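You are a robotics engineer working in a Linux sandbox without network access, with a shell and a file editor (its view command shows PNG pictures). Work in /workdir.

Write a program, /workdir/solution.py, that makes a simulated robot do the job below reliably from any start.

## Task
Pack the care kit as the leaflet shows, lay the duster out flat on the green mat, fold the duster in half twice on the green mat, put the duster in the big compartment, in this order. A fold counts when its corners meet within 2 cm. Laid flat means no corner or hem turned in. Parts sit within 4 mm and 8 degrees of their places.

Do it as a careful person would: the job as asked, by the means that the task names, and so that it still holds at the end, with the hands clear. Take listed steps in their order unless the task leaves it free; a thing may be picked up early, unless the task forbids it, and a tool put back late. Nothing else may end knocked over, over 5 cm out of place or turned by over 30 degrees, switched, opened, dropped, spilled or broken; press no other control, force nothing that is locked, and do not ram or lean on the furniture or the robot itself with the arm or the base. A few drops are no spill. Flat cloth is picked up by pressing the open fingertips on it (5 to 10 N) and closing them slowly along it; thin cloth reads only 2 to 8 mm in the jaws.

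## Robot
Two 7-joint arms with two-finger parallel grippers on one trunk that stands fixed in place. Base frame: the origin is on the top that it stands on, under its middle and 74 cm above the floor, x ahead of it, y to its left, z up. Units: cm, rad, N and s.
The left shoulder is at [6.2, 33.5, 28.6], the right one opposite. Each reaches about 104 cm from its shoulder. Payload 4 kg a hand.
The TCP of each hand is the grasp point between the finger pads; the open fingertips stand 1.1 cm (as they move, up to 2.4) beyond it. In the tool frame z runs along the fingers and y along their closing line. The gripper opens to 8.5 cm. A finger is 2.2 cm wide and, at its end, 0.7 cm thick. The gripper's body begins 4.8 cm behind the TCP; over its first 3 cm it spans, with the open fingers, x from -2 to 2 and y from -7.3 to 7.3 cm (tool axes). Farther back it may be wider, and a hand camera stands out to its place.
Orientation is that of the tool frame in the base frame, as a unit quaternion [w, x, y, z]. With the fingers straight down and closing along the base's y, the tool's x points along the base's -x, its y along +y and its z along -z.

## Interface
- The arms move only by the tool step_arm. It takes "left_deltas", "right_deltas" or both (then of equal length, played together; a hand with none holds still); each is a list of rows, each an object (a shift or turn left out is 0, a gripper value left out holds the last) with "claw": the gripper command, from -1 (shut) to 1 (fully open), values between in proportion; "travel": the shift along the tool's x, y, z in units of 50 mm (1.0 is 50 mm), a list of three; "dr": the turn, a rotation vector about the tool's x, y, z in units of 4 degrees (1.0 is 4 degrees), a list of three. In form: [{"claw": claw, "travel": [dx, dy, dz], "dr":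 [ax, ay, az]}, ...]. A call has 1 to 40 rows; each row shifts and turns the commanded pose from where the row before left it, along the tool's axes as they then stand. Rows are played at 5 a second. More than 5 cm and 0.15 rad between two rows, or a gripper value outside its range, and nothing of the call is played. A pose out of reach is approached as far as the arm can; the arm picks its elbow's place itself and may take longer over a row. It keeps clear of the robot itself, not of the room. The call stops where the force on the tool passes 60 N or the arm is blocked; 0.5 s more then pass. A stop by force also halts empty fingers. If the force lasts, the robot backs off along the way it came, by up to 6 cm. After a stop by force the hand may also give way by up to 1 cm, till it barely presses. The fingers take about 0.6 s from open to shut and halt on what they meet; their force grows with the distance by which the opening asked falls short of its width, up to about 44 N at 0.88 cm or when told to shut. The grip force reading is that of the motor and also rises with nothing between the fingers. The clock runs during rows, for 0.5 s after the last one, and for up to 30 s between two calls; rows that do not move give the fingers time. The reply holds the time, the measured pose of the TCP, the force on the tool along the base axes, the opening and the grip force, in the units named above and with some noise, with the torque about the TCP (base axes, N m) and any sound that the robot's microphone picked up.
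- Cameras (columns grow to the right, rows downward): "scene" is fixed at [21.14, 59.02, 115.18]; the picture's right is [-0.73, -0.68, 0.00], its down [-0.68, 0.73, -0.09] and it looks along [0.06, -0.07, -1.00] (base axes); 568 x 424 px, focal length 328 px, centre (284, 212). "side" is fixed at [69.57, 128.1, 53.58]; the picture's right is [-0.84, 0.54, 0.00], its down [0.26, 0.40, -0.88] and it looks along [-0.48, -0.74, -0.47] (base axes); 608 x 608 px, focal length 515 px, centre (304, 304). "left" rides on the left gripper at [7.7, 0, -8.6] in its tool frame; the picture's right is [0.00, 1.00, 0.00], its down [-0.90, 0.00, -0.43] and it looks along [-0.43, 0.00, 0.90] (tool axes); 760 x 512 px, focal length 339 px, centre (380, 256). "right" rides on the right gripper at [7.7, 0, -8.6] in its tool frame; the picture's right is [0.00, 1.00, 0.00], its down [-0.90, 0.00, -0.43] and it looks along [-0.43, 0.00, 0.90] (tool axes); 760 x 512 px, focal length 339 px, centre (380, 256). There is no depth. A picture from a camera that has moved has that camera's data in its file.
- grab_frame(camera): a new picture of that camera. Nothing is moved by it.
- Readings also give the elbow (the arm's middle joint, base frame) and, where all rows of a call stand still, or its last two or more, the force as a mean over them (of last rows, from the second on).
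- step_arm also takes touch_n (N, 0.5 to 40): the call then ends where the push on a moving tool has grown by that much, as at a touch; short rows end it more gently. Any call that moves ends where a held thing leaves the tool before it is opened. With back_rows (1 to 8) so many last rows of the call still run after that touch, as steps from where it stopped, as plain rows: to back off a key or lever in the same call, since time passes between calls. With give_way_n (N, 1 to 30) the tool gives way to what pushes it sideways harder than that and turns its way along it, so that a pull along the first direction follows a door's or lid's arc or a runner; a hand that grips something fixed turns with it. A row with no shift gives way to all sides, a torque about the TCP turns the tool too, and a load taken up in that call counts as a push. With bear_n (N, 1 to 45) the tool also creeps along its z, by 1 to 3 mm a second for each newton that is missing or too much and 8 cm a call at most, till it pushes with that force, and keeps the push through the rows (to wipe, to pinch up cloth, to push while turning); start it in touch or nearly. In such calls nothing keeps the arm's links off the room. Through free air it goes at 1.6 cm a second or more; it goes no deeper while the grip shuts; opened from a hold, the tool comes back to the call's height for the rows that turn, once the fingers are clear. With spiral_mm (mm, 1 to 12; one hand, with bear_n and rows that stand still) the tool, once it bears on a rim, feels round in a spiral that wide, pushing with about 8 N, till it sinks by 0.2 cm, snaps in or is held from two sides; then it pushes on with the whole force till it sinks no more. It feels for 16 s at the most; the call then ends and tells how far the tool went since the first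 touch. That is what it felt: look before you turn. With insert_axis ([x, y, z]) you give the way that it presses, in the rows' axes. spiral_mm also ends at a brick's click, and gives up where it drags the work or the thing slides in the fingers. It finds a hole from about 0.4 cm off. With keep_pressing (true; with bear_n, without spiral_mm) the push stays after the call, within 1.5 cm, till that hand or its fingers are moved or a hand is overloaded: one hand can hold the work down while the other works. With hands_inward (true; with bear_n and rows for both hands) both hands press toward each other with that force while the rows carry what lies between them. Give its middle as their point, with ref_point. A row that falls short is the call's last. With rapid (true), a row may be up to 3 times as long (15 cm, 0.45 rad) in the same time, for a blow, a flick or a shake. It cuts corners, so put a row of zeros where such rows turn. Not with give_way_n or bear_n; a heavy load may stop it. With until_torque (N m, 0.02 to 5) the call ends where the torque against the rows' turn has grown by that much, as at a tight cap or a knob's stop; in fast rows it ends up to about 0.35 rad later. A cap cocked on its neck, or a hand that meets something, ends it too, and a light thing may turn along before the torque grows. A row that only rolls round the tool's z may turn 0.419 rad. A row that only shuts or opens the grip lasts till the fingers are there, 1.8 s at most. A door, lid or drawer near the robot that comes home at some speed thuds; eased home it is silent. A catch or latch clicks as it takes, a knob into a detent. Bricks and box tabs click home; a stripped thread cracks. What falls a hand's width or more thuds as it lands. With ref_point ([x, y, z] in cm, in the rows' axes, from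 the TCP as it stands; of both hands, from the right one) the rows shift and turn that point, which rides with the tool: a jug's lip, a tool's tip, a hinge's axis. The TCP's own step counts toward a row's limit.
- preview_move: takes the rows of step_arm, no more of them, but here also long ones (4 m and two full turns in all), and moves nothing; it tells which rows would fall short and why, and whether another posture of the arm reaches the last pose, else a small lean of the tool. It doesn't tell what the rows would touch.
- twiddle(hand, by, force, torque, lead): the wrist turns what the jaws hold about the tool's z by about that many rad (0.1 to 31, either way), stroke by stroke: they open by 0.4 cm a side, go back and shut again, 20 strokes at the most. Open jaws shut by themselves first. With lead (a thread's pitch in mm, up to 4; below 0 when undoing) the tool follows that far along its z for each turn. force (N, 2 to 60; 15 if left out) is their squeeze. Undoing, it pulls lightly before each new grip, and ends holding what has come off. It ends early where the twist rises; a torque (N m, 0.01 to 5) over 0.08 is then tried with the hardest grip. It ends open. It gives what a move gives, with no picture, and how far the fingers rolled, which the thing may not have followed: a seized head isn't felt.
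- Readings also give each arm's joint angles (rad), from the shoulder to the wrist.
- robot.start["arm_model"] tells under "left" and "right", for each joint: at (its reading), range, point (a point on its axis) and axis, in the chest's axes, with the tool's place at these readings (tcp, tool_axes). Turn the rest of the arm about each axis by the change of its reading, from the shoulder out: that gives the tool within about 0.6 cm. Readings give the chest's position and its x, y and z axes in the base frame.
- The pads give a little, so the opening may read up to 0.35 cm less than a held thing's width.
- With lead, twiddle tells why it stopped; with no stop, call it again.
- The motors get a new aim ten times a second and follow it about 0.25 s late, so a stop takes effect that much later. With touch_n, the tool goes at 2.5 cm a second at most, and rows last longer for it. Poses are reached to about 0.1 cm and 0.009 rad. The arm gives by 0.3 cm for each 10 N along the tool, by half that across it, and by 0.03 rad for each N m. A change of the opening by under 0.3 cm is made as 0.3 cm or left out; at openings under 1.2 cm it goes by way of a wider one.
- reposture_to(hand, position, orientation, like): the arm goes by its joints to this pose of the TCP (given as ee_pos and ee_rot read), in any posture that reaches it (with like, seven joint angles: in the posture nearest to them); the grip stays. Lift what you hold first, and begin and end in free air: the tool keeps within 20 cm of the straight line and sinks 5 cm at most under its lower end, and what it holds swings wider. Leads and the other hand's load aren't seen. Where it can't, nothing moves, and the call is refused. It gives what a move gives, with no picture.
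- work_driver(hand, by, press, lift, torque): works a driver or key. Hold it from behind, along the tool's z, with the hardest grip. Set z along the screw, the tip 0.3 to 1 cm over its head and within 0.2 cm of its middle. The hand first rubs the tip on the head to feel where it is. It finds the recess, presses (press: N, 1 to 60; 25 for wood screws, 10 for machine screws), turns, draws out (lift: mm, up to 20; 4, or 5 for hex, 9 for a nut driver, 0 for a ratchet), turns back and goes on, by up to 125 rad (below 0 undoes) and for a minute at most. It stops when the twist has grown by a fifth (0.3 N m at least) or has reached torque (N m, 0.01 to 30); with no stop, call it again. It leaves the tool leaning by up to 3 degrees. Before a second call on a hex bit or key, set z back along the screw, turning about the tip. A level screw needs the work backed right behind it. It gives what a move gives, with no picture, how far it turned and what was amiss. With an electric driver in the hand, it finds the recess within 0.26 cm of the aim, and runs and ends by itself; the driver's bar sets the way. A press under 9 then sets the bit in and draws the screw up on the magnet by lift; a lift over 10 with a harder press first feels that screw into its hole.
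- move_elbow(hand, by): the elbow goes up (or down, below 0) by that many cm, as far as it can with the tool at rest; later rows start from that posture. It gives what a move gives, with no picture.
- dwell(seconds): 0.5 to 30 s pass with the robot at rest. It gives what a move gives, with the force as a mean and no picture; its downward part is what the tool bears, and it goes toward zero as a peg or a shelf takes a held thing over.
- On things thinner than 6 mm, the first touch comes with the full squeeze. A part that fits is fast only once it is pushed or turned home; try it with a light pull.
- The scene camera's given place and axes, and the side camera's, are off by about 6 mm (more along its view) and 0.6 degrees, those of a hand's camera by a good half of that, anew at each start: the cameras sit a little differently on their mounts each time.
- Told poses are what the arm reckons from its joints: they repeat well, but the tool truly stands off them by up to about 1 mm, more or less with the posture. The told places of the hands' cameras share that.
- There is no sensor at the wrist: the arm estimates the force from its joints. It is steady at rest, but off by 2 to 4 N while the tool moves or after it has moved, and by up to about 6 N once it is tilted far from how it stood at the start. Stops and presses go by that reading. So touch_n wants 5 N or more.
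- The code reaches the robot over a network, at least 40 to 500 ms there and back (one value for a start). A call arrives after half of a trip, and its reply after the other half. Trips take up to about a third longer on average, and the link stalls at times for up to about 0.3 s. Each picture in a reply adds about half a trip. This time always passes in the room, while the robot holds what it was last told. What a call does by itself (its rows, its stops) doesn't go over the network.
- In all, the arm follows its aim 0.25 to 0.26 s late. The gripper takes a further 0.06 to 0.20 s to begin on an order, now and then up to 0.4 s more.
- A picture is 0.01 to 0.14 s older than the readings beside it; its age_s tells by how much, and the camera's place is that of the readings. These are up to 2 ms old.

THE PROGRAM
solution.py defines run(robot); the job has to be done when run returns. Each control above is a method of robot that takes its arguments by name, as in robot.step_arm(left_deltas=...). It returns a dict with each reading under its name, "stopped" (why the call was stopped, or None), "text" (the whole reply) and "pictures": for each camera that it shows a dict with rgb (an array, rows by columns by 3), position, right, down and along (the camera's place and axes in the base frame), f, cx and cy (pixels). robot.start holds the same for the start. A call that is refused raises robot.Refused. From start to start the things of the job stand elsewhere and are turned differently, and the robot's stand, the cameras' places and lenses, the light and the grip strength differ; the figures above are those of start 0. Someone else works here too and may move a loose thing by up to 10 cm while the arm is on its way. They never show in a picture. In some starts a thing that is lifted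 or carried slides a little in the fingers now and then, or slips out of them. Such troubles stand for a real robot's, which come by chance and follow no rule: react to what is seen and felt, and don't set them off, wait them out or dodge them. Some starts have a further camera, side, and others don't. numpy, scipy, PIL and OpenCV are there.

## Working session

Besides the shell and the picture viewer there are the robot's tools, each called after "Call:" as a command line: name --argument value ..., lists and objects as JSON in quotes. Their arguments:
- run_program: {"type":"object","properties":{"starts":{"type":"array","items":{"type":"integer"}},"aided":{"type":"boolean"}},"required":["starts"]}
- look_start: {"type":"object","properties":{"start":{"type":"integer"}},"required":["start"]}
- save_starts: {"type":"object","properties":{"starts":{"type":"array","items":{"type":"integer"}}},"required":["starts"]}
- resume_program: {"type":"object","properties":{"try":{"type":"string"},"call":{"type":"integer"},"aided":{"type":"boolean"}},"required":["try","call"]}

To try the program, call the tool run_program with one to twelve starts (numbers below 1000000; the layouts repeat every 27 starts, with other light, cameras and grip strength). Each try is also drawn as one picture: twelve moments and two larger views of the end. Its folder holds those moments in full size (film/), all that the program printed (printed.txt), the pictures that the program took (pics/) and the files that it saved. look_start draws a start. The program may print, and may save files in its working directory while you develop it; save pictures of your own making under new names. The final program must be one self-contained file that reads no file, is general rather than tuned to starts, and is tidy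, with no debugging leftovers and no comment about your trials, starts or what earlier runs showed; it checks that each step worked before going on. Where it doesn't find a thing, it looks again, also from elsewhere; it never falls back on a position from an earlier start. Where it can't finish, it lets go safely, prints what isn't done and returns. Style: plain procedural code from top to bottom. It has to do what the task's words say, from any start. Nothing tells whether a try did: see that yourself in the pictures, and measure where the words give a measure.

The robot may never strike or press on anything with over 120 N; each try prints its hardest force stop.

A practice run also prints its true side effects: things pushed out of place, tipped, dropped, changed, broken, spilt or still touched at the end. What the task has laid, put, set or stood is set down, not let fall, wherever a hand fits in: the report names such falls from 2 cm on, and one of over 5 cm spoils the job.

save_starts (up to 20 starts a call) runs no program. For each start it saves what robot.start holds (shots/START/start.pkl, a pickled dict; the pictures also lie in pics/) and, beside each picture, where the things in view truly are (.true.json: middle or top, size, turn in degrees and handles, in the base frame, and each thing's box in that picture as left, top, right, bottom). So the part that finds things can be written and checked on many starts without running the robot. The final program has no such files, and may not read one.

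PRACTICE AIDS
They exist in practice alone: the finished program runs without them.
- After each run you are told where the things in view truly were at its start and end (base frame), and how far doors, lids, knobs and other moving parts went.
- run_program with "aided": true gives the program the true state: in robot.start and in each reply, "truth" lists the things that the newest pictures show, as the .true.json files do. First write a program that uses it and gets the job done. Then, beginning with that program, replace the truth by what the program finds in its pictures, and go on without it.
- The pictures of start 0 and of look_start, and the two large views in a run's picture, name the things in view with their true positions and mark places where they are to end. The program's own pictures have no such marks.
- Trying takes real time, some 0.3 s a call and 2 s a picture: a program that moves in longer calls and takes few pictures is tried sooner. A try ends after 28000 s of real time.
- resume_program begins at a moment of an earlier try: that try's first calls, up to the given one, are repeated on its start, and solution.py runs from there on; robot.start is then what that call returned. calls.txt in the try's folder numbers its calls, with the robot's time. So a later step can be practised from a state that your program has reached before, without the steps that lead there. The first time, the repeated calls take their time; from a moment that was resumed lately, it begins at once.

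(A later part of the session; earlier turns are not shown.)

```bash
cd /workdir && cat src/kit.py
```

```text
# ---------------------------------------------------------------- the case and the parts
# A place is a 4 x 4 matrix. The case's x runs from the tray to the big compartment; a part's origin is the middle of its foot.
# A size is (length, width) for a rectangle and (diameter,) for a circle. A solid is (colour, middle, size, foot z, top z).
# A hold is the point between the fingertips, the hand's yaw on the part, the part's width there and the least height of the tips
# in the case. A part fits its pocket in so many ways, with this turn; a round one has none. Its rests are how it can lie.
CASE_SIZE, RIM_Z, TRAY_Z, FLOOR_Z, DIVIDER_X = np.array([33.0, 20.0]), 2.6, 1.8, 0.6, -3.25
COMPARTMENT = np.array([6.5, 0.0])
RESTS = {"upright": (0, 0, 0), "toppled": (0, np.pi / 2, 0), "on its side": (np.pi / 2, 0, 0), "flipped": (np.pi, 0, 0)}
ROUND = dict(turn=0, ways=0, rests=("upright", "toppled"))
PARTS = {
    "fret eraser": dict(pocket=(-6.95, -2.05), hole=(4.55, 2.55), height=2.8, turn=0, ways=2, rests=("upright", "toppled", "on its side"),
                        holds=[((0, 0, 1.4), 0, 2.4, 2.0), ((0, 0, 1.65), np.pi / 2, 4.4, 2.7)],
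                        solids=[("green", (0, 0), (4.32, 2.32), 0.06, 2.74)]),
    "string winder": dict(pocket=(-6.55, 5.35), hole=(4.95, 6.95), height=2.2, turn=-np.pi / 2, ways=1, patch=(1.3, -0.85),
                          rests=("upright", "on its side", "flipped"),
                          holds=[((1.89, -1.4, 1.0), 0, 1.9, 2.0), ((1.57, -1.4, 1.0), np.pi / 2, 3.6, 2.0)],
                          entry=[(0.3, 1.7, -0.12), (0.3, 0.75, -0.12), (-0.1, 0.72, -0.12), (-0.05, 0.3, -0.06)],
                          solids=[("blue", (1.89, -1.4), (2.86, 1.79), 0.18, 2.1), ("blue", (0.17, 0.03), (0.72, 4.24), 0.27, 2.1),
                                  ("black", (-1.79, 1.53), (2.89, 1.44), 0.31, 1.99)]),
    "steel slide": dict(ROUND, pocket=(-6.95, -7.05), hole=(2.55,), height=5.5, holds=[((0, 0, 3.0), 0, 2.4, 2.7)],
                        solids=[("bore", (0, 0), (1.88,), 5.5, 5.5), (None, (0, 0), (2.4,), 0, 5.5)], lying=[("steel", (0, 0), (2.0,), 0, 5.5)]),
    "pick tin": dict(ROUND, pocket=(-12.95, 6.45), hole=(4.75,), height=3.0, holds=[((0, 0, 1.7), 0, 4.65, 2.7)],
                     rests=("upright", "toppled", "flipped"), solids=[("red", (0, 0), (4.6,), 2.15, 2.97), (None, (0, 0), (4.5,), 0, 2.15)]),
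    "cleaner bottle": dict(ROUND, pocket=(-12.95, -7.15), hole=(3.35,), height=8.5, holds=[((0, 0, 3.7), 0, 3.2, 2.7)],
                           solids=[("blue", (0, 0), (1.86,), 7.05, 8.45), ("blue", (0, 0), (3.2,), 1.6, 5.4),
                                   (None, (0, 0), (3.1,), 5.6, 6.2), (None, (0, 0), (3.1,), 0, 1.6)]),
    "lemon oil bottle": dict(ROUND, pocket=(-12.95, -2.75), hole=(2.75,), height=7.5, holds=[((0, 0, 2.9), 0, 2.6, 2.7)],
                             solids=[("lemon", (0, 0), (2.56,), 0.08, 5.2), (None, (0, 0), (2.1,), 5.3, 5.9), ("black", (0, 0), (1.8,), 6.0, 7.45)]),
    "string wax stick": dict(ROUND, pocket=(-12.95, 1.35), hole=(2.15,), height=6.4, holds=[((0, 0, 3.5), 0, 2.0, 2.7)],
                             solids=[("purple", (0, 0), (1.93,), 0.08, 6.34)]),
}


def border(middle, size, z, count=24):
    """Points around a circle or a rectangle at the height z, counter-clockwise."""
    around = heading(np.pi / 4 + np.arange(count) * 2 * np.pi / count).T
    if len(size) == 2:
        around /= np.abs(around).max(1, keepdims=True)
    return np.c_[middle + around * size / 2, np.full(count, z)]


def corners_of(solid, sunk=0):
    _, middle, size, foot, top = solid
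    return np.vstack([border(middle, size, z, 24 if len(size) == 1 else 4) for z in (max(foot, sunk), top)])


def outward(along):
    """Normals of an outline that runs clockwise on the screen."""
    return along[:, ::-1] * [1, -1] / (np.linalg.norm(along, axis=1, keepdims=True) + 1e-9)


def fit_case(views, case, calibrate=False):
    """Fits the pockets' rims: the case's place, the left camera's error and the share that was matched."""
    rims = [border(part["pocket"], part["hole"], TRAY_Z, 32) for part in PARTS.values()]
    points = np.vstack([(r + np.roll(r, 1, 0)) / 2 for r in rims])
    along = np.vstack([np.roll(r, 1, 0) - r for r in rims])

    def pixels(numbers, view, points):
        return project(mounted(view, numbers[3:]) if calibrate else view, carried(flat_place(numbers, 0, numbers[2]), points))

    def outlines(numbers):
        return [(v, points, outward(pixels(numbers, v, points + along / 10) - pixels(numbers, v, points)), None) for v in views]

    start = np.r_[case[:2, 3], bearing(case[:, 0]), [0] * 6 * calibrate]
    spread = np.r_[1, 1, 0.02, [0.4, 0.4, 0.4, 0.007, 0.007, 0.007] * calibrate]
    numbers, share = edge_fit(outlines, pixels, start, spread, (14, 7, 4, 2) if calibrate else (8, 3, 2))
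    return flat_place(numbers, 0, numbers[2]), numbers[3:], share


def search_case(view):
    """The rough place of the case, from the pattern of the tray's pockets, or None."""
    cell, corner = 0.3, view["at"][:2] - 45
    cork = np.nan_to_num(from_above(view, view["img"][..., 0] - view["img"][..., 2], corner, (90, 90), TRAY_Z, cell))
    middle = np.mean([p["pocket"] for p in PARTS.values()], axis=0)
    best = (0.45, None)
    for yaw in np.radians(np.arange(0, 360, 4)):
        pattern, used = np.ones((81, 81), np.float32), np.zeros((81, 81), np.float32)
        shapes = [(used, 1, (-9.6, 0), (12.4, 18.6))] + [(pattern, 0, p["pocket"], p["hole"]) for p in PARTS.values()]
        for canvas, value, at, size in shapes:
            ring = carried(flat_place((0, 0), 0, yaw), border(at - middle, size, 0))
            cv2.fillPoly(canvas, [np.int32(ring[:, 1::-1] / cell + 40.5)], value)
        pattern = (pattern - pattern[used > 0].mean()) * used
        match = cv2.matchTemplate(cork, pattern / np.sum(pattern ** 2), cv2.TM_CCORR) / 0.2
        if match.max() > best[0]:
            spot = corner + cell * (np.array(np.unravel_index(match.argmax(), match.shape)) + 40)
            best = match.max(), flat_place(spot, 0, yaw) @ flat_place(-middle, 0, 0)
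    S["match"] = best[0]  # DEV
    return best[1]


def pocket_place(name):
    return S["case"] @ flat_place(PARTS[name]["pocket"], FLOOR_Z, PARTS[name]["turn"])


def ground_at(point):
    """The height of what lies under the point: the tray, the big compartment's floor or the table."""
    x, y, _ = carried(np.linalg.inv(S["case"]), point)
    return 0 if np.any(np.abs([x, y]) > CASE_SIZE / 2) else TRAY_Z if x < DIVIDER_X else FLOOR_Z


def upright(place):
    return place[2, 2] > 0.85


def solids_of(name, standing):
    """The part's solids; the slide, a mirror, looks different when it lies."""
    return PARTS[name]["solids"] if standing else PARTS[name].get("lying", PARTS[name]["solids"])


def lowest(name, place):
    return min(carried(place, corners_of(solid))[:, 2].min() for solid in PARTS[name]["solids"])


def silhouettes(name, place, views):
    """For each view and coloured solid of the part: points of its free outline, their normals in the picture and its colour."""
    solids, out = solids_of(name, upright(place)), []
    sunk = TRAY_Z - place[2, 3] if "case" in S and np.linalg.norm((place - pocket_place(name))[:3, 3]) < 0.8 else 0
    corners = [corners_of(solid, sunk) for solid in solids]
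    for view in views:
        flat = [project(view, carried(place, c)).astype(np.float32) for c in corners]
        hulls = [cv2.convexHull(uv, returnPoints=False).ravel() for uv in flat]
        for i, (colour, _, _, _, top) in enumerate(solids):
            if colour is None:
                continue
            hull = np.r_[hulls[i], hulls[i][0]]
            sides = np.diff(flat[i][hull], axis=0)
            run = np.r_[0, np.cumsum(np.linalg.norm(sides, axis=1) + 1e-6)]
            at = (np.arange(32) + 0.5) * run[-1] / 32
            points = np.column_stack([np.interp(at, run, c) for c in corners[i][hull].T])
            normal = outward(sides[np.searchsorted(run, at) - 1])
            outside = project(view, carried(place, points)) + 1.5 * normal
            free = np.ones(32, bool)
            for k, solid in enumerate(solids):
                if k != i and (solid[4] > top or solid[0] == colour and solid[4] == top or not upright(place)):
                    ring = flat[k][hulls[k]]
                    free &= np.any(np.sum((outside[:, None] - ring) * outward(np.roll(ring, -1, 0) - ring), axis=2) > 0, axis=1)
            if free.any():
                out.append((view, points[free], normal[free], colour))
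    return out


def fit_part(name, place, views, spread, reach=10):
    """Fits the part's outline, shifting and turning it along the base's axes by about the spread: its place and the matched share."""
    def moved(numbers):
        change = place_of(numbers)
        change[:3, 3] += place[:3, 3] - change[:3, :3] @ place[:3, 3]
        return change @ place

    numbers, share = edge_fit(lambda n: silhouettes(name, moved(n), views), lambda n, view, points: project(view, carried(moved(n), points)),
                              np.zeros(6), np.maximum(spread, 1e-4), (reach, 4, 2))
    return moved(numbers), share


def likeness(name, place, views, slack=0.2):
    """How well the part's colours fill its outlines at this place and stop there, from -1 to 1."""
    marks = [[]]
    for view, points, normal, colour in silhouettes(name, place, views):
        uv = project(view, carried(place, points))
        margin = max(3.2, slack * view["f"] / np.linalg.norm(place[:3, 3] - view["at"]))
        if colour == "bore":
            inner, ring, outer = [sample(view["img"], uv + k * margin * normal)[:, 2] for k in (-1, 0.5, 1.5)]
            marks.append(np.clip(3 - 4 * inner / (np.fmax(ring, outer) + 1e-3), 0, 1) * np.clip(ring * 5, 0, 1))
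        else:
            marks.append(sample(mask_of(view, colour), uv - margin * normal) - sample(mask_of(view, colour), uv + margin * normal))
    marks = np.concatenate(marks)
    return np.nansum(marks) / (np.isfinite(marks).sum() + 8)


def patches_of(solid, view):
    """The middles of the patches in the view that have the solid's colour and about its size."""
    colour, _, size, foot, top = solid
    _, _, boxes, centres = cv2.connectedComponentsWithStats(np.uint8(mask_of(view, colour) > 0))
    spots = on_plane(view, centres[1:], (foot + top) / 2) - view["at"]
    seen = boxes[1:, 4] * (spots @ view["R"][:, 2] / view["f"]) ** 2 / (size[0] * size[-1])
    return centres[1:][(seen > 0.3) & (seen < 8) & (np.linalg.norm(spots, axis=1) < 70)]


def crossings(patches):
    """The points over the table at which the lines of sight to patches in different views meet."""
    heights, points = np.arange(0.5, 9.5, 0.25)[:, None], []
    for (one, uv), (another, other_uv) in itertools.combinations(patches, 2):
        if one is not another:
            rays = on_plane(one, uv, heights), on_plane(another, other_uv, heights)
            gaps = np.linalg.norm(rays[0] - rays[1], axis=1)
            point = np.mean(rays, axis=0)[gaps.argmin()]
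            if gaps.min() < 1.2 and all(np.linalg.norm(point - known) > 0.6 for known in points):
                points.append(point)
    return points


def middle_of(name, place):
    return carried(place, (0, 0, PARTS[name]["height"] / 2))


def doubt(name, place, rest):
    """How much better than usual a part has to match here: off the table, behind the case by the leaflet, or where it was missed."""
    middle = middle_of(name, place)
    missed = sum(np.linalg.norm(middle - spot) < 1.7 for spot in S["missed"])
    dark_spot = solids_of(name, upright(place))[0][0] == "bore"
    return {None: 0, "upright": 0.05}.get(rest, 0.08) + 0.15 * (dark_spot + missed + int(middle[0] < S["case"][0, 3] - 24))


def search_part(name, views, fallen):
    """The part's place, or None. It is taken to stand on the table unless it may have fallen, and near where it was if that is known."""
    part, best = PARTS[name], (0.4, None)
    taken = [middle_of(n, place) for n, place in S["parts"].items() if n != name]
    for rest in (None,) + (part["rests"] if fallen else ()):
        solid = solids_of(name, rest in (None, "upright"))[0]
        level = (solid[3] + solid[4]) / 2
        patches = [(view, uv) for view in views for uv in patches_of(solid, view)]
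        points = crossings(patches) if rest else [on_plane(view, uv, level) for view, uv in patches]
        points = [point for point in points if name not in S["parts"] or np.linalg.norm((point - S["parts"][name][:3, 3])[:2]) < 13]
        yaws = np.arange(0, 2 * np.pi, np.pi / 12) if part["ways"] or rest == "toppled" else [0]
        lie = place_of([0, 0, 0, *RESTS[rest or "upright"]]) @ flat_place(np.negative(part.get("patch", (0, 0))), -level, 0)
        seeds = [flat_place(point, point[2], yaw) @ lie for point in points for yaw in yaws]
        seeds = [s for s in seeds if lowest(name, s) < 4 and all(np.linalg.norm(middle_of(name, s) - spot) > 1.7 for spot in taken)]
        spread = [1, 1, 1, 0.2, 0.2, 0.3] if rest else [1, 1, 0, 0, 0, 0.3 * bool(part["ways"])]
        for seed in sorted(seeds, key=lambda seed: -likeness(name, seed, views, 0.4))[:5]:
            place = fit_part(name, seed, views, spread, 14)[0]
            mark = likeness(name, place, views) - doubt(name, place, rest)
            log("cand", name, rest, mark, off_truth(name, place)) if fallen else None  # DEV
            if mark > best[0] and -0.8 < lowest(name, place) < ground_at(middle_of(name, place)) + 2.2:
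                best = mark, place
    S["share"] = best[0]  # DEV
    return best[1]
```

```bash
cd /workdir && cat src/pack.py
```

```text
# ---------------------------------------------------------------- packing
CLEAR_Z, MAT_Z, MAT_HALF = 10.5, 0.2, 17.9


def fly(goal, hand="left", **options):
    """Takes the hand to the pose over everything on the table."""
    now = S["aim"][hand]
    return glide({hand: [raised(now, max(0, CLEAR_Z + 2.5 - now[2])), goal]}, step=4.9, **options)


def view_from(xy, z, yaw):
    fly(pose(xy, z, yaw))
    return picture()


def find_case():
    """Finds the case and, from its pockets seen from three sides, the error of the left camera's mount."""
    for shift, yaw in (((10, 31), 0), ((28, 38), -np.pi / 2), ((5, 52), -np.pi / 2), ((30, 15), -np.pi)):
        views = [view_from(S["shoulder"]["left"][:2] + shift, 28, yaw)]
        case = search_case(views[0])
        if case is not None:
            middle = case[:2, 3]
            views += [view_from(middle + (-8, 15), 25, -np.pi / 2), view_from(middle + (6, 10), 21, -np.pi)]
            case, error, share = fit_case(views, case, calibrate=True)
            log("CASE", case[:2, 3], bearing(case[:, 0]) * 57.3, error[:3], error[3:] * 57.3, share, S["match"])  # DEV
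            if share > 0.5:
                S["mount"]["left"], S["case"] = error, case
                return [mounted(view, error) for view in views]
    raise Unfinished("the case was not found")


def case_in(views):
    """Corrects the case's place by the views. Tells whether it is still about where it was."""
    case, _, share = fit_case(views, S["case"])
    log("case", share, (case - S["case"])[:2, 3])  # DEV
    if share > 0.2:
        S["case"] = case
    return share > 0.2


def note_parts(views, fallen=None):
    """Notes where the unpacked parts are. The slide comes last, as the dark ends of the others look like its bore."""
    for name in sorted(PARTS, key=lambda name: name == "steel slide"):
        place = None if name in S["packed"] else search_part(name, views, name == fallen)
        if place is not None:
            S["parts"][name] = place
            log("found", name, S["share"], off_truth(name, place))  # DEV


def look_for(name, spots):
    """Looks at these spots, then all around the case, each time from three sides, until the part is seen. By the leaflet it stays high."""
    S["parts"].pop(name, None)
    for spot in spots + [S["case"][:2, 3] + shift for shift in ((-5, 18), (0, 0), (14, 16), (-22, 14), (2, -22), (-20, 0))] * 2:
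        height = 30 if spot[0] < S["case"][0, 3] - 15 else 23
        note_parts([view_from(spot - 7 * heading(yaw), height, yaw) for yaw in (-0.8, -2.3, -3.7)], name)
        if name in S["parts"]:
            return
    raise Unfinished(f"the {name} was not found")


def obstacles(but):
    """Points on the case's walls and on the other parts."""
    walls = np.vstack([border((0, 0), CASE_SIZE - 0.4, RIM_Z, 160), np.linspace((DIVIDER_X, -10, RIM_Z), (DIVIDER_X, 10, RIM_Z), 30)])
    points = [carried(S["case"], walls)]
    for name, place in S["parts"].items():
        if name != but:
            points += [carried(place, border(middle, size, z)) for _, middle, size, *heights in PARTS[name]["solids"] for z in heights]
    return np.vstack(points)


def room_for(p, gap, points):
    """The least distance between the points and the gripper that comes down to this pose."""
    x, y, z = np.abs(carried(np.linalg.inv(tool_place(p)), points) - [0, 0, 50]).T
    height = z - 50 + fingertips(gap)
    across = x - np.interp(height, [3, 4, 9, 10], [1.1, 2, 2, 4.3])
    along = y - np.interp(height, [0, 3, 5.5, 8], [gap / 2 + 0.8, gap / 2 + 1.5, gap / 2 + 3.6, gap / 8 + 6.2])
    return np.max([across, along, -height], axis=0).min()


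def tips_at(point, yaw, lean, gap):
    """The pose with the middle of the fingertips at the point, leaned so that both tips are equally high."""
    p = pose(point, point[2], yaw, lean * heading(yaw))
    p[:3] -= fingertips(gap) * axes(p)[:, 2]
    return p


def yaw_on(place, hold):
    """The hand's yaw for the hold on a part at this place."""
    return bearing(place[:2, :2] @ heading(hold[1] + np.pi / 2)) - np.pi / 2


def plan_grasp(name, place, goal, holds, ways):
    """The best of the holds on the part, the pose for taking it and the hand's yaw at the goal."""
    points, best = obstacles(name), (np.inf,)
    for rank, hold in enumerate(holds):
        own, width = yaw_on(place, hold), hold[2]
        tips = carried(place, hold[0])
        tips[2] = max(tips[2] - 0.6 * (not upright(place)), ground_at(tips) + 0.3)
        for lean, yaw in itertools.product((0, 0.08, -0.08, 0.16, -0.16, 0.3, -0.3), own + np.arange(-3, 2) * np.pi if ways else np.arange(-5.5, 1.2, 0.1)):
            if 8 * abs(lean) > best[0]:
                break
            turns = yaw_on(goal, hold) - own + np.arange(-4, 5) * 2 * np.pi / ways if ways else np.array([-np.pi / 2 - yaw])
            grasp = tips_at(tips, yaw, lean, width)
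            ends = [tips_at(carried(goal, hold[0]), yaw + turn, lean, width) for turn in turns]
            hard = strain("left", np.array(ends + [grasp, raised(grasp, 9)]), S["aim"]["right"])
            k = np.argmin(hard[:-2] + 0.1 * np.abs(turns))
            toward_leaflet = max(0, S["case"][0, 3] - tips[0] - 14) / 10 * (1 + np.cos(yaw - 0.6))
            cost = (hard[k] + hard[-2] + 0.3 * hard[-1] + 8 * abs(lean) + 0.1 * abs(turns[k]) + toward_leaflet + 0.5 * rank
                    + 5 * max(0, 1.0 - room_for(grasp, width + 1.2, points)))
            if cost < best[0]:
                best = cost, hold, grasp, ends[k][3]
    log("grasp", name, best, room_for(best[2], best[1][2] + 1.2, points))  # DEV
    return best[1:]


def seize(name, hold):
    """Shuts the fingers on the part. Returns its place in the tool's frame, or None if they hold nothing of its width."""
    grip(["left"], hold[2] - 0.8)
    log("gripped", name, opening("left"), S["reply"]["left_gripper_force"], force("left"))  # DEV
    inside = np.linalg.inv(tool_place(measured("left"))) @ S["parts"][name]
    inside[1, 3] -= carried(inside, hold[0])[1]
    return inside if abs(opening("left") - hold[2] + 0.05) < 0.4 else None


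def take(name, goal, holds, ways):
    """Grips the part after a close look. Returns the hold, its place in the tool's frame and the yaw for the goal, or None."""
    hold, grasp, _ = plan_grasp(name, S["parts"][name], goal, holds, ways)
    fly(raised(grasp, CLEAR_Z + 2.3 - grasp[2]), gap=8.5)
    view = picture()
    place = fit_part(name, S["parts"][name], [view], [0.5, 0.5, 0, 0, 0, 0.1 * bool(ways)])[0]
    log("close look", name, likeness(name, place, [view]), off_truth(name, place))  # DEV
    if likeness(name, place, [view]) < 0.3:
        S["missed"].append(middle_of(name, S["parts"][name]))
        return None
    S["parts"][name], S["missed"] = place, []
    hold, grasp, yaw = plan_grasp(name, place, goal, holds, ways)
    if not (move({"left": [raised(grasp, CLEAR_Z + 2.3 - grasp[2])]}, gap=hold[2] + 1.2) and move({"left": [grasp]}, touch_n=9)):
        return None
    inside = seize(name, hold)
    return None if inside is None else (hold, inside, yaw)


def pose_for(place, inside, yaw):
    """The hand's pose, at about this yaw, that has the held part at the place."""
    tool = place @ np.linalg.inv(inside)
    return pose_of(tool[:3, 3], tool[:3, :3], yaw)


def carry(name, inside, goal):
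    """Carries the held part, no higher than needed, to over the goal pose. Tells whether it got there."""
    now, points = S["aim"]["left"], obstacles(name)
    near = distance.cdist(points[:, :2], np.linspace(now[:2], goal[:2], 30)).min(1)
    height = max(RIM_Z, np.max(points[:, 2] - np.interp(near, [5, 9, 10, 11], [0, 4, 4, 10]))) + 1.0
    return glide({"left": [raised(p, max(0, height - lowest(name, tool_place(p) @ inside))) for p in (now, goal)]}, step=3)


def holding(hold):
    return "left the tool" not in (S["reply"]["stopped"] or "") and abs(opening("left") - hold[2]) < 0.5


def set_on_mat(name, inside, goal):
    """Lowers the held part at the goal pose until it touches the mat."""
    goal = raised(goal, MAT_Z - lowest(name, tool_place(goal) @ inside))
    if carry(name, inside, goal):
        move({"left": [raised(goal, 1.2)]}, touch_n=9)
        move({"left": [raised(goal, -0.3)]}, step=0.3, touch_n=6)


def release():
    """Opens the fingers a little, draws them off along themselves and lifts the hand."""
    grip(["left"], min(8.5, opening("left") + 0.9))
    back = S["aim"]["left"].copy()
    back[:3] -= 4 * axes(back)[:, 2]
    move({"left": [back, raised(back, max(0, CLEAR_Z + 2.5 - back[2]))]})
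    grip(["left"], 8.5)


def in_hand(name, inside, view):
    """The held part's place in the tool's frame as the view shows it, also when it has slid; None if it is not seen there."""
    tool, turn = tool_place(measured("left")), 0.03 * bool(PARTS[name]["ways"])
    S["inside"] = inside  # DEV
    held, match = fit_part(name, tool @ inside, [view], [0.1, 0.1, 0, 0, 0, turn])
    slid, better = fit_part(name, tool @ inside, [view], [0.3, 0.3, 0.3, 0.1, 0.1, turn], 18)
    log("hover", name, match, better, off_truth(name, tool @ inside), off_truth(name, held), off_truth(name, slid))  # DEV
    return None if max(match, better) < 0.25 else np.linalg.inv(tool) @ (slid if better > match + 0.2 else held)


def way_in(name, hold, inside, yaw):
    """The hand's poses from over the pocket down into it. The winder goes in with its knob first."""
    part, pocket = PARTS[name], pocket_place(name)
    own = bearing((axes(pose((0, 0), 0, yaw)) @ inside[:3, :3])[:, 0])
    seat = flat_place(pocket[:2, 3], FLOOR_Z, own + (wrap(bearing(pocket[:, 0]) - own, 2 * np.pi / part["ways"]) if part["ways"] else 0))
    way = [pose_for(seat @ place_of([shift, 0, z, 0, tilt, 0]), inside, yaw) for shift, z, tilt in part.get("entry", [(0, 1.7, 0)]) + [(0, -0.05, 0)]]
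    return [raised(p, max(0, hold[3] - carried(tool_place(p), [(x, 0, fingertips(hold[2])) for x in (-1.1, 1.1)])[:, 2].min())) for p in way]


def insert(name, hold, inside, yaw):
    """Takes the held part to its pocket and lowers it in. Tells whether it sank; if it will not, it is set on the mat."""
    for _ in range(3):
        hover = raised(way_in(name, hold, inside, yaw)[-1], 2.3)
        if np.linalg.norm((hover - S["aim"]["left"])[:2]) > 1:
            carry(name, inside, hover)
        if holding(hold):
            move({"left": [hover]}, touch_n=9)
        if not holding(hold):
            return False
        view = picture()
        seen = in_hand(name, inside, view)
        if seen is None:
            break
        inside = seen
        if not case_in([view]):
            find_case()
            continue
        way = way_in(name, hold, inside, yaw)
        free = max(1, len(way) - 2)
        move({"left": way[:free]}, step=0.5)
        move({"left": way[free:]}, step=0.3, touch_n=7)
        log("down", name, measured("left")[:3] - way[-1][:3], force("left"))  # DEV
        if way[-1][2] + 0.4 < measured("left")[2] < way[0][2] and holding(hold):
            S["reply"] = S["robot"].step_arm(left_deltas=[{}] * 3, bear_n=8, spiral_mm=4, insert_axis=(-axes(S["aim"]["left"])[2]).tolist())
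            S["aim"]["left"] = measured("left")
            log("spiral", name, measured("left")[:3] - way[-1][:3], force("left"))  # DEV
        if measured("left")[2] < way[-1][2] + 0.4 or not holding(hold):
            return holding(hold)
    set_on_mat(name, inside, pose(work_spot(), 0, yaw, hover[4:]))
    return False


def work_spot():
    return S["mat"] + (8, 5)


def stand_up(name):
    """One step with a part that has fallen over: it is laid on the free mat or, once there, turned a quarter toward upright."""
    part, place = PARTS[name], S["parts"][name]
    point, angle, width, least = min(part["holds"][::-1], key=lambda hold: round(abs(place[2, :2] @ heading(hold[1] + np.pi / 2))))
    angle += np.pi * (place[:2, 2] @ heading(yaw_on(place, (point, angle))) < 0)
    hold = (point[0], point[1], 0.4 * part["height"]), angle, width, least
    tips, yaw, quarters = carried(place, hold[0]), wrap(yaw_on(place, hold)), 1 + (place[2, 2] < -0.7)

    def on_mat(quarters):
        tipped = flat_place(work_spot(), 2, -np.pi / 2) @ place_of([0, 0, 0, 0, quarters * np.pi / 2, 0])
        return tipped @ flat_place((0, 0), 0, -angle) @ flat_place(np.negative(point), -hold[0][2], 0)

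    if np.linalg.norm(tips[:2] - work_spot()) > 6 or abs(yaw + np.pi / 2) > 0.6:
        held = take(name, on_mat(quarters), [hold], 1)
        if held:
            set_on_mat(name, held[1], pose_for(on_mat(quarters), *held[1:]))
        return
    grasp = tips_at(np.r_[tips[:2], max(tips[2], MAT_Z + 1.1)], yaw, -1.05, width)
    fly(raised(grasp, CLEAR_Z), gap=width + 1.6)
    raise_elbows()
    inside = seize(name, hold) if move({"left": [grasp]}, touch_n=9) else None
    if inside is not None:
        set_on_mat(name, inside, pose_for(on_mat(quarters - 1), inside, yaw))


def sits(name):
    """Looks at the part's pocket from two sides and tells whether the part sits in it, rather than on its rim."""
    part, spot = PARTS[name], pocket_place(name)[:2, 3]
    views = [view_from(spot, CLEAR_Z + 2.5, S["aim"]["left"][3]), view_from(spot + (12, 4), CLEAR_Z + 2.5, -np.pi / 2)]
    case_in(views)
    pocket, turn = pocket_place(name), 0.03 * bool(part["ways"])
    place, share = fit_part(name, pocket, views, [0.1, 0.1, 0.2, 0.05, 0.05, turn])
    for tilt in 0.25 * heading(np.arange(4) * np.pi / 2).T if part["ways"] else ():
        tilted, better = fit_part(name, pocket @ place_of([0, 0, 0.55, *tilt, 0]), views, [0.2, 0.2, 0.3, 0.1, 0.1, turn])
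        if better > share + 0.08:
            place, share = tilted, better
    off = np.linalg.norm(middle_of(name, place) - middle_of(name, pocket))
    log("sits", name, share, likeness(name, place, views), off, np.degrees(np.arccos(min(1, place[2, 2]))), off_truth(name, pocket))  # DEV
    return likeness(name, place, views) > 0.4 and off < 0.35 and place[2, 2] > np.cos(np.radians(7))


def pack(name):
    part, spots = PARTS[name], []
    for attempt in range(9):
        if attempt or name not in S["parts"]:
            look_for(name, spots)
        place = S["parts"][name]
        if np.linalg.norm((place - pocket_place(name))[:3, 3]) < 0.6 and sits(name):
            return
        raise_elbows()
        held = take(name, pocket_place(name), part["holds"], part["ways"]) if upright(place) else stand_up(name)
        sank = held and insert(name, *held)
        spots = [S["aim"]["left"][:2]]
        release()
        if sank and sits(name):
            return
    raise Unfinished(f"the {name} is not in its pocket")


def pack_kit():
    """Packs what is not in its pocket, in the leaflet's order, until a look over the tray shows every part in place."""
    for _ in range(3):
        for name in PARTS:
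            if name not in S["packed"]:
                pack(name)
                S["parts"][name] = pocket_place(name)
                S["packed"].append(name)
        tray = carried(S["case"], (-9.5, 0, 0))[:2]
        views = [view_from(tray + shift, 24, yaw) for shift, yaw in (((0, 9), -np.pi / 2), ((12, 0), -np.pi))]
        case_in(views)
        log("tray", [(likeness(name, pocket_place(name), views), [likeness(name, pocket_place(name), [v]) for v in views]) for name in PARTS])  # DEV
        S["packed"] = [name for name in PARTS if max(likeness(name, pocket_place(name), [view]) for view in views) > 0.15]
        if len(S["packed"]) == len(PARTS):
            return
    raise Unfinished("not every part stays in its pocket")
```

```bash
cd /workdir && sed -n 1,330p src/cloth.py
```

```text
# ---------------------------------------------------------------- seeing the duster
# An outline is a counter-clockwise ring of points, STEP apart. A tip is a convex corner of it.
SIDE, CELL, STEP = 29.8, 0.15, 0.25
ONE_LAYER, TWO_LAYERS, DEPTH = 0.1, 0.21, 2.5
SIGN = {"left": 1, "right": -1}


def across(v):
    return np.array([-v[1], v[0]])


def retreat(goal, hand, **options):
    """Flies to a pose in free air. An arm that falls short on the way is drawn outward and tries again."""
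    for x, y, z in ((6, 0, 6), (3, 8, 2), (8, -2, 8), (0, 10, 0)):
        arrived = fly(goal, hand, **options)
        raise_elbows()
        if arrived:
            return
        move({hand: [raised(shifted(S["aim"][hand], (x, SIGN[hand] * y)), z)]})
    raise Unfinished(f"the {hand} arm is stuck")


def park(hand):
    retreat(pose((32, -18), 22, -np.pi / 2) if hand == "right" else pose((20, 74), 28, -2.2), hand)


def overview(shift):
    """Two pictures from high over the table in front of the left arm, with the right arm out of the way."""
    park("right")
    views = []
    for spot, yaw in (((26, 18.5), -np.pi / 2), ((30, -20.5), -np.pi)):
        retreat(pose(S["shoulder"]["left"][:2] + spot + shift, 35, yaw), "left", gap=8.5)
        views.append(picture())
    return views


def map_of(views, colour, corner, size, z):
    """The cells of the plane at height z that have the colour in every view that shows them."""
    return np.fmin.reduce([from_above(view, mask_of(view, colour), corner, size, z, CELL) for view in views]) > 0.5


def largest_patch(mask):
    rings = cv2.findContours(np.uint8(mask), cv2.RETR_EXTERNAL, cv2.CHAIN_APPROX_NONE)[0]
    return max(rings, key=cv2.contourArea, default=np.zeros((1, 1, 2), np.int32))[:, 0, ::-1]


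def find_mat():
    """Finds the middle of the green mat and the table's front edge."""
    for shift in ((0, 0), (7, 0), (4, 10)):
        views, corner = overview(shift), S["shoulder"]["left"][:2] - (20, 40)
        green, pale = [map_of(views, colour, corner, (90, 90), 0.1) for colour in ("mat", "table")]
        ring = largest_patch(cv2.morphologyEx(np.uint8(green), cv2.MORPH_OPEN, np.ones((9, 9))))
        low, high = ring.min(0), ring.max(0)
        beyond = pale[high[0] + 6:, low[1]:high[1] + 1].mean(1) < 0.5
        if np.all(np.abs((high - low) * CELL - 2 * MAT_HALF) < 2) and beyond.any():
            S["mat"], S["edge"] = corner + CELL * (low + high) / 2, corner[0] + CELL * (high[0] + 6 + beyond.argmax())
            log("MAT", S["mat"], S["edge"], truth("green mat") and truth("green mat")["top"])  # DEV
            return
    raise Unfinished("the green mat was not found")


def outline_in(views, z):
    """The outline of the duster at the height z, on the table or in the big compartment, or None."""
    corner = np.array([0, S["mat"][1] - 56])
    size = (S["edge"] + 5, S["case"][1, 3] + CASE_SIZE[1] / 2 - corner[1])
    brown, orange, tan, bright = [map_of(views, colour, corner, size, z) for colour in ("brown", "orange", "tan", "bright")]
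    cells = corner + CELL * np.dstack(np.indices(brown.shape))
    x, y = np.moveaxis((cells - S["case"][:2, 3]) @ S["case"][:2, :2], -1, 0)
    by_case = orange & ((x > DIVIDER_X) | (y < -CASE_SIZE[1] / 2)) | tan & (np.maximum(np.abs(x - COMPARTMENT[0]), np.abs(y)) < 8.7)
    mask = np.where(y > -CASE_SIZE[1] / 2 - 0.6, by_case, np.where(cells[..., 0] < S["edge"] - 0.4, brown, bright | orange))
    ring = corner + CELL * largest_patch(cv2.morphologyEx(np.uint8(mask), cv2.MORPH_OPEN, np.ones((3, 3))))
    if abs(area(ring)) < 40:
        return None
    ring = ndimage.gaussian_filter1d(ring[::int(np.sign(area(ring)))], 1.5, axis=0, mode="wrap")
    run = np.r_[0, np.cumsum(np.linalg.norm(np.diff(ring, axis=0), axis=1))]
    return np.column_stack([np.interp(np.arange(0, run[-1], STEP), run, c) for c in ring.T])


def area(ring):
    return cv2.contourArea(ring.astype(np.float32), oriented=True)


def tips_on(ring):
    """The outline's tips, each with its index, point, angle, way into the cloth and the ways of its two sides."""
    def arm(sign, near, far):
        ways = np.roll(ring, -sign * far, 0) - np.roll(ring, -sign * near, 0)
        return np.arctan2(ways[:, 1], ways[:, 0])

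    sharp = (arm(-1, 0, 10) - arm(1, 0, 10)) % (2 * np.pi)
    ahead, behind = arm(1, 3, 18), arm(-1, 3, 18)
    angle = (behind - ahead + 0.5) % (2 * np.pi) - 0.5
    peaks = np.flatnonzero((sharp == ndimage.minimum_filter1d(sharp, 21, mode="wrap")) & (sharp < 2.5))
    return [dict(k=k, at=ring[k], angle=angle[k], way=heading(ahead[k] + angle[k] / 2), ahead=heading(ahead[k]), behind=heading(behind[k]))
            for k in peaks]


def bow(ring, a, b):
    """How far the outline strays from the straight line on its way from one tip to another."""
    between = np.roll(ring, -a["k"], 0)[:(b["k"] - a["k"]) % len(ring) + 1]
    return np.abs((between - a["at"]) @ across(unit(b["at"] - a["at"]))).max()


def look_at_compartment():
    views = [view_from(compartment() + shift, 24, yaw) for shift, yaw in (((0, 3), -np.pi / 2), ((-2, -6), -np.pi))]
    case_in(views)
    return views


def look_at_duster(z):
    """The duster's outline at the height z over what it lies on. Looks from elsewhere while it is not seen."""
    for shift in ((0, 0), (7, 0), (4, 10), (4, -8)):
        views = overview(shift)
        S["last views"] = views  # DEV
        ring = outline_in(views, z)
        if ring is None or ring[:, 1].min() > S["case"][1, 3] - CASE_SIZE[1] / 2 - 1:
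            ring = outline_in(look_at_compartment(), z + FLOOR_Z - MAT_Z)
        if ring is not None:
            return ring
    raise Unfinished("the duster was not found")


def box_of(ring):
    """The corners of the four-sided figure that fits the outline's sides, counter-clockwise from the near right one."""
    corners = cv2.boxPoints(cv2.minAreaRect(ring.astype(np.float32))).astype(float)
    corners = corners[np.argsort(bearing((corners - corners.mean(0)).T))]
    for _ in range(2):
        lines = []
        for a, b in zip(corners, np.roll(corners, -1, 0)):
            along, off = (ring - a) @ (b - a) / np.sum((b - a) ** 2), (ring - a) @ across(unit(b - a))
            side = ring[(np.abs(along - 0.5) < 0.4) & (np.abs(off) < 4)]
            line = cv2.fitLine(np.float32(side if len(side) > 9 else [a, b]), cv2.DIST_HUBER, 0.2, 0.01, 0.01).ravel()
            lines.append(np.r_[across(line[:2]), across(line[:2]) @ line[2:]])
        corners = np.array([np.linalg.lstsq(np.array([p, q])[:, :2], [p[2], q[2]], rcond=None)[0] for p, q in zip(np.roll(lines, 1, 0), lines)])
    return corners


def has_shape(ring, size, short, over, blunt):
    """Whether the outline is a rectangle of this size along x and y, with its sides short or over and its corners blunt by no more."""
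    corners = box_of(ring)
    off = np.linalg.norm(np.roll(corners, -1, 0) - corners, axis=1) - np.tile(size, 2)
    log("shape?", size, area(ring) / np.prod(size), area(ring) / area(corners), off, distance.cdist(corners, ring).min(1))  # DEV
    bulge = -min(cv2.pointPolygonTest(np.float32(corners), tuple(point), True) for point in ring)
    return np.all([-off < short, off < over, distance.cdist(corners, ring).min(1) < blunt]) and bulge < 1 and area(ring) > 0.96 * area(corners)


def top_layer_off(view, corner, ways, z):
    """How far inside of the corner the topmost layer ends. The view shows its hems as fine steps in the brightness."""
    cell, cells = 0.05, np.moveaxis(np.mgrid[-2:12:280j, -2:12:280j], 0, -1)
    uv = project(view, np.dstack([corner + cells @ ways, np.full(cells.shape[:2], z)]))
    mask, shade = sample(mask_of(view, "tan"), uv), np.log(np.nan_to_num(sample(view["img"], uv)[..., :2].sum(2)) + 0.02)
    cloth = ndimage.binary_fill_holes(mask > 0.5)
    inner = ndimage.binary_erosion(cloth, iterations=6, border_value=1)
    slopes = [ndimage.gaussian_filter(shade, 1.2, order=order) * inner for order in ((1, 0), (0, 1))]
    slopes = np.dstack([slope - ndimage.gaussian_filter(slope, 4) for slope in slopes])
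    near, steps = np.moveaxis(np.mgrid[-12:13, -12:13], 0, -1), 0
    for normal in heading(np.arange(12) * np.pi / 12).T:
        line = np.exp(-(near @ normal) ** 2 - (near @ across(normal)) ** 2 / 72)
        steps = np.maximum(steps, np.abs(cv2.filter2D(slopes @ normal, -1, line)))
    grain = np.median(steps[inner]) if inner.any() else np.inf
    S["steps"] = steps / grain, cloth  # DEV
    ends, reach = np.isfinite(mask) & ~cloth | inner & (steps > 3.2 * grain), np.arange(0, 11.5, cell)
    rays = [ends[tuple(np.int32((2 + reach * heading(angle)[:, None]) / cell))] for angle in np.linspace(0.25, 1.32, 15)]
    return np.percentile([reach[ray].max(initial=0) for ray in rays], 22)


def corners_meet(corners, spine):
    """Looks closely at the folded duster's open corner, given the angle toward which its last fold faces."""
    k = np.argmax(corners @ heading(spine + 0.75 * np.pi))
    ways = np.array([unit(corners[(k + step) % 4] - corners[k]) for step in (1, -1)])
    views = [view_from(corners[k] + 6 * ways.sum(0), 17, yaw) for yaw in (-np.pi, -np.pi / 2)]
    offs = [top_layer_off(view, corners[k], ways, surface(corners[k]) + 0.5) for view in views]
    log("CORNER VIEW", S["nkeep"], k, corners[k], offs); dus("corner")  # DEV
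    return max(offs) < 1.7


def compartment():
    return carried(S["case"], np.r_[COMPARTMENT, 0])[:2]


def put_in(ring):
    return np.abs((ring - compartment()) @ S["case"][:2, :2]).max() < 9.4


# ---------------------------------------------------------------- handling the duster

def surface(point):
    return MAT_Z if np.all(np.abs(point - S["mat"]) < MAT_HALF) else ground_at(np.r_[point, 0])


def upright_at(point, z, yaw):
    return pose(point, z + TIP, yaw)


def low_pose(hand, point, z, yaw, beside, slack):
    """The easiest pose with both shut fingertips at the point and the height z, within about the slack of the yaw; its cost first."""
    swing, lean = [a.ravel() for a in np.meshgrid(np.linspace(-1.2, 1.2, 17), np.linspace(-0.75, 0.75, 21))]
    way = heading(yaw + swing).T
    back = TIP * np.sin(lean) - np.clip(lean * 2, -0.5, 0.5)
    poses = np.column_stack([point - way * back[:, None], z + TIP * np.cos(lean) + 1.1 * np.abs(np.sin(lean)), yaw + swing, way * lean[:, None]])
    cost = 3 * strain(hand, poses, beside) + 3 * np.abs(lean) + 0.5 * np.abs(swing) + 4 * np.maximum(0, np.abs(swing) - slack)
    return cost.min(), poses[cost.argmin()]


def tipped(point, z, yaw, lean):
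    """The pose with the shut fingertips at the point and the height z."""
    p = pose((0, 0), 0, yaw, lean)
    p[:3] = np.r_[point, z] - tips_of(p)
    return p


def scooping(point, z, yaw, lean, gap):
    """The pose, leaned along the closing line, with the lower fingertip at the point and the height z."""
    p = pose(point, z, yaw, lean)
    R = axes(p)
    p[:3] += gap / 2 * R[:, 1] * np.sign(R[2, 1]) - fingertips(gap) * R[:, 2]
    return p


def held():
    return [hand for hand in HANDS if ONE_LAYER < opening(hand) < 2]


def come_over(poses, height, gap):
    """Brings the hands to this height over the poses. Tells whether they got there."""
    for hand in sorted(poses):
        fly(raised(poses[hand], height), hand, gap=gap)
    raise_elbows()
    return all(np.linalg.norm(tips_of(S["aim"][h]) - tips_of(raised(p, height))) < 3 for h, p in poses.items())


def come_down(poses, gap):
    """Brings the hands over the poses and down to them. Tells whether they got there."""
    legs = (10, 5), (3, 1.5, 0.6, 0)
    return come_over(poses, 10, gap) and all(move({h: [raised(p, z) for z in leg] for h, p in poses.items()}) for leg in legs)


def pinch(poses, gap, press=7):
    """Presses the open fingertips on the cloth, shuts them at the poses and lifts a little. Returns the hands that hold cloth."""
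    gaps = gap * np.r_[1, np.linspace(1, 0, 7), 0, 0]
    paths = {h: [p + np.r_[(TIP - fingertips(g)) * axes(p)[:, 2], 0, 0, 0] for g in gaps] for h, p in poses.items()}
    if not come_down({h: raised(path[0], 0.2) for h, path in paths.items()}, gap):
        return []
    if not move(paths, gap=gaps, bear_n=press):
        grip(poses, 0)
    log("pinched", {h: (opening(h), force(h)[2], measured(h)[2] - poses[h][2]) for h in poses}, "GAP", gap, press)  # DEV
    move({h: [raised(p, 2.5)] for h, p in poses.items()}, step=1)
    S["aim"].update({h: measured(h) for h in poses})
    rel("lifted")  # DEV
    return held()


def let_go(hands, gap=3.0, sweeps=None):
    """Opens the fingers, sweeps the loose flap outward with them, draws them off along themselves and lifts the hands."""
    grip(hands, gap)
    if sweeps:
        move({h: [shifted(S["aim"][h], sweeps[h])] for h in hands}, step=1)
    back = {h: S["aim"][h] - np.r_[4 * axes(S["aim"][h])[:, 2], 0, 0, 0] for h in hands}
    glide({h: [p, raised(p, 6)] for h, p in back.items()}, step=2.5)


def set_down(hands):
    """Lowers what the hands still hold, over the free table, and lets go."""
    if held():
        spots = {h: tips_of(S["aim"][h])[:2] for h in held()}
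        spots = {h: np.clip(spot, (14, 0), (S["edge"] - 8, S["mat"][1] + 12)) for h, spot in spots.items()}
        glide({h: [upright_at(spots[h], z, S["aim"][h][3]) for z in (tips_of(S["aim"][h])[2], surface(spots[h]) + 1.5)] for h in spots}, step=3)
    let_go(hands)


def span_now():
    return tips_of(S["aim"]["left"])[:2] - tips_of(S["aim"]["right"])[:2]


def stretch(most):
    """Moves the hands apart until the cloth between them is taut, to this span at most. Returns a span that leaves it a little slack."""
    more = max(0, most - np.linalg.norm(span_now()))
    loose = move({h: [shifted(S["aim"][h], (0, SIGN[h] * more / 2))] for h in HANDS}, step=0.4, touch_n=6)
    log("stretched", most - more, np.linalg.norm(span_now()), {h: (force(h), opening(h)) for h in HANDS}, S["reply"]["stopped"])  # DEV
    return np.linalg.norm(span_now()) - (0 if loose else 1)


# ---------------------------------------------------------------- opening the duster out
# What trails last when hanging cloth is drawn onto the table is a corner. With one corner held and any other spot, it is the next corner.

def easy_yaw(yaw):
    return np.clip(yaw, -4.0, -0.6)


def trail(hand):
    """Lets the duster hang from one hand and draws it down along the table, toward that hand's side. Tells whether that went well."""
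    let_go([other(hand)])
    park(other(hand))
    now, way = S["aim"][hand], ((-19, 38), (-16, 32), (-5, 17), (14, 3), (20, 1.5))
    path = [upright_at((29, min(S["mat"][1] - 14, 29) + SIGN[hand] * y), z, easy_yaw(now[3])) for y, z in way]
    return glide({hand: [upright_at((29, now[1]), max(now[2], 24), now[3])] + path}, step=3.5)


def spread():
    """Lets the duster hang taut between the hands and draws it over the table's front edge toward the robot. Tells whether both held on."""
    line, middle = span_now(), np.mean([tips_of(S["aim"][h])[:2] for h in HANDS], axis=0)
    span, turn, edge = np.linalg.norm(line), wrap(np.pi / 2 - bearing(line)), S["edge"]
    hang, yaws = np.array([edge - 9, S["mat"][1] - 13]), {h: (S["aim"][h][3], easy_yaw(S["aim"][h][3] + turn)) for h in HANDS}
    if not glide({h: [upright_at(middle + t * (hang - middle) + SIGN[h] * span / 2 * heading(bearing(line) + t * turn), z, np.interp(t, (0, 1), yaws[h]))
                      for t, z in ((0, 12), (0.25, 22), (0.5, 28), (0.75, 31), (1, 32))] for h in HANDS}):
        return False
    span = stretch(37)
    dus("hanging")  # DEV
    right = np.array([max(14, edge - 29.5), min(S["mat"][1] + 1 - span, 21)])
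    ends, way = {"right": right, "left": right + (0, span)}, ((edge - 9, 32), (edge + 2, 32), (edge + 1, 20), (edge - 9, 9), (22, 3))
    last = {"left": raised(S["aim"]["left"], 99)}
    for hand in ("right", "left"):
        last[hand] = low_pose(hand, ends[hand], 1.5, yaws[hand][1], raised(last[other(hand)], 6), 0.6)[1]
    return len(held()) == 2 and glide({h: [upright_at((x, ends[h][1]), z, last[h][3]) for x, z in way] + [last[h]] for h in HANDS}, step=3)


def pinch_point(ring, tip, side):
    """A point beside one side of the tip, deep enough to keep the pinch's crease away from a corner, and off the table's edge."""
    points = tip["at"] + 6 * heading(bearing(side) + np.linspace(0.5, 1.3, 9) * wrap(bearing(tip["way"]) - bearing(side))).T
    point = max(points, key=lambda point: min(2.1, cv2.pointPolygonTest(np.float32(ring), tuple(point), True)))
    return np.minimum(point, (S["edge"] - 3.5, np.inf))


def plan_pinch(hand, ring, trailing, misses):
    """The pose for pinching behind a tip that is sharp, easy to reach and far along the trailing way; or None.

    The pinch is on the tip's side that does not lead to the other hand, so that the cloth will hang at its full width.
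    """
    beside, best = S["aim"][other(hand)], (np.inf, None)
    for tip, name in itertools.product(tips_on(ring), ("ahead", "behind")):
```

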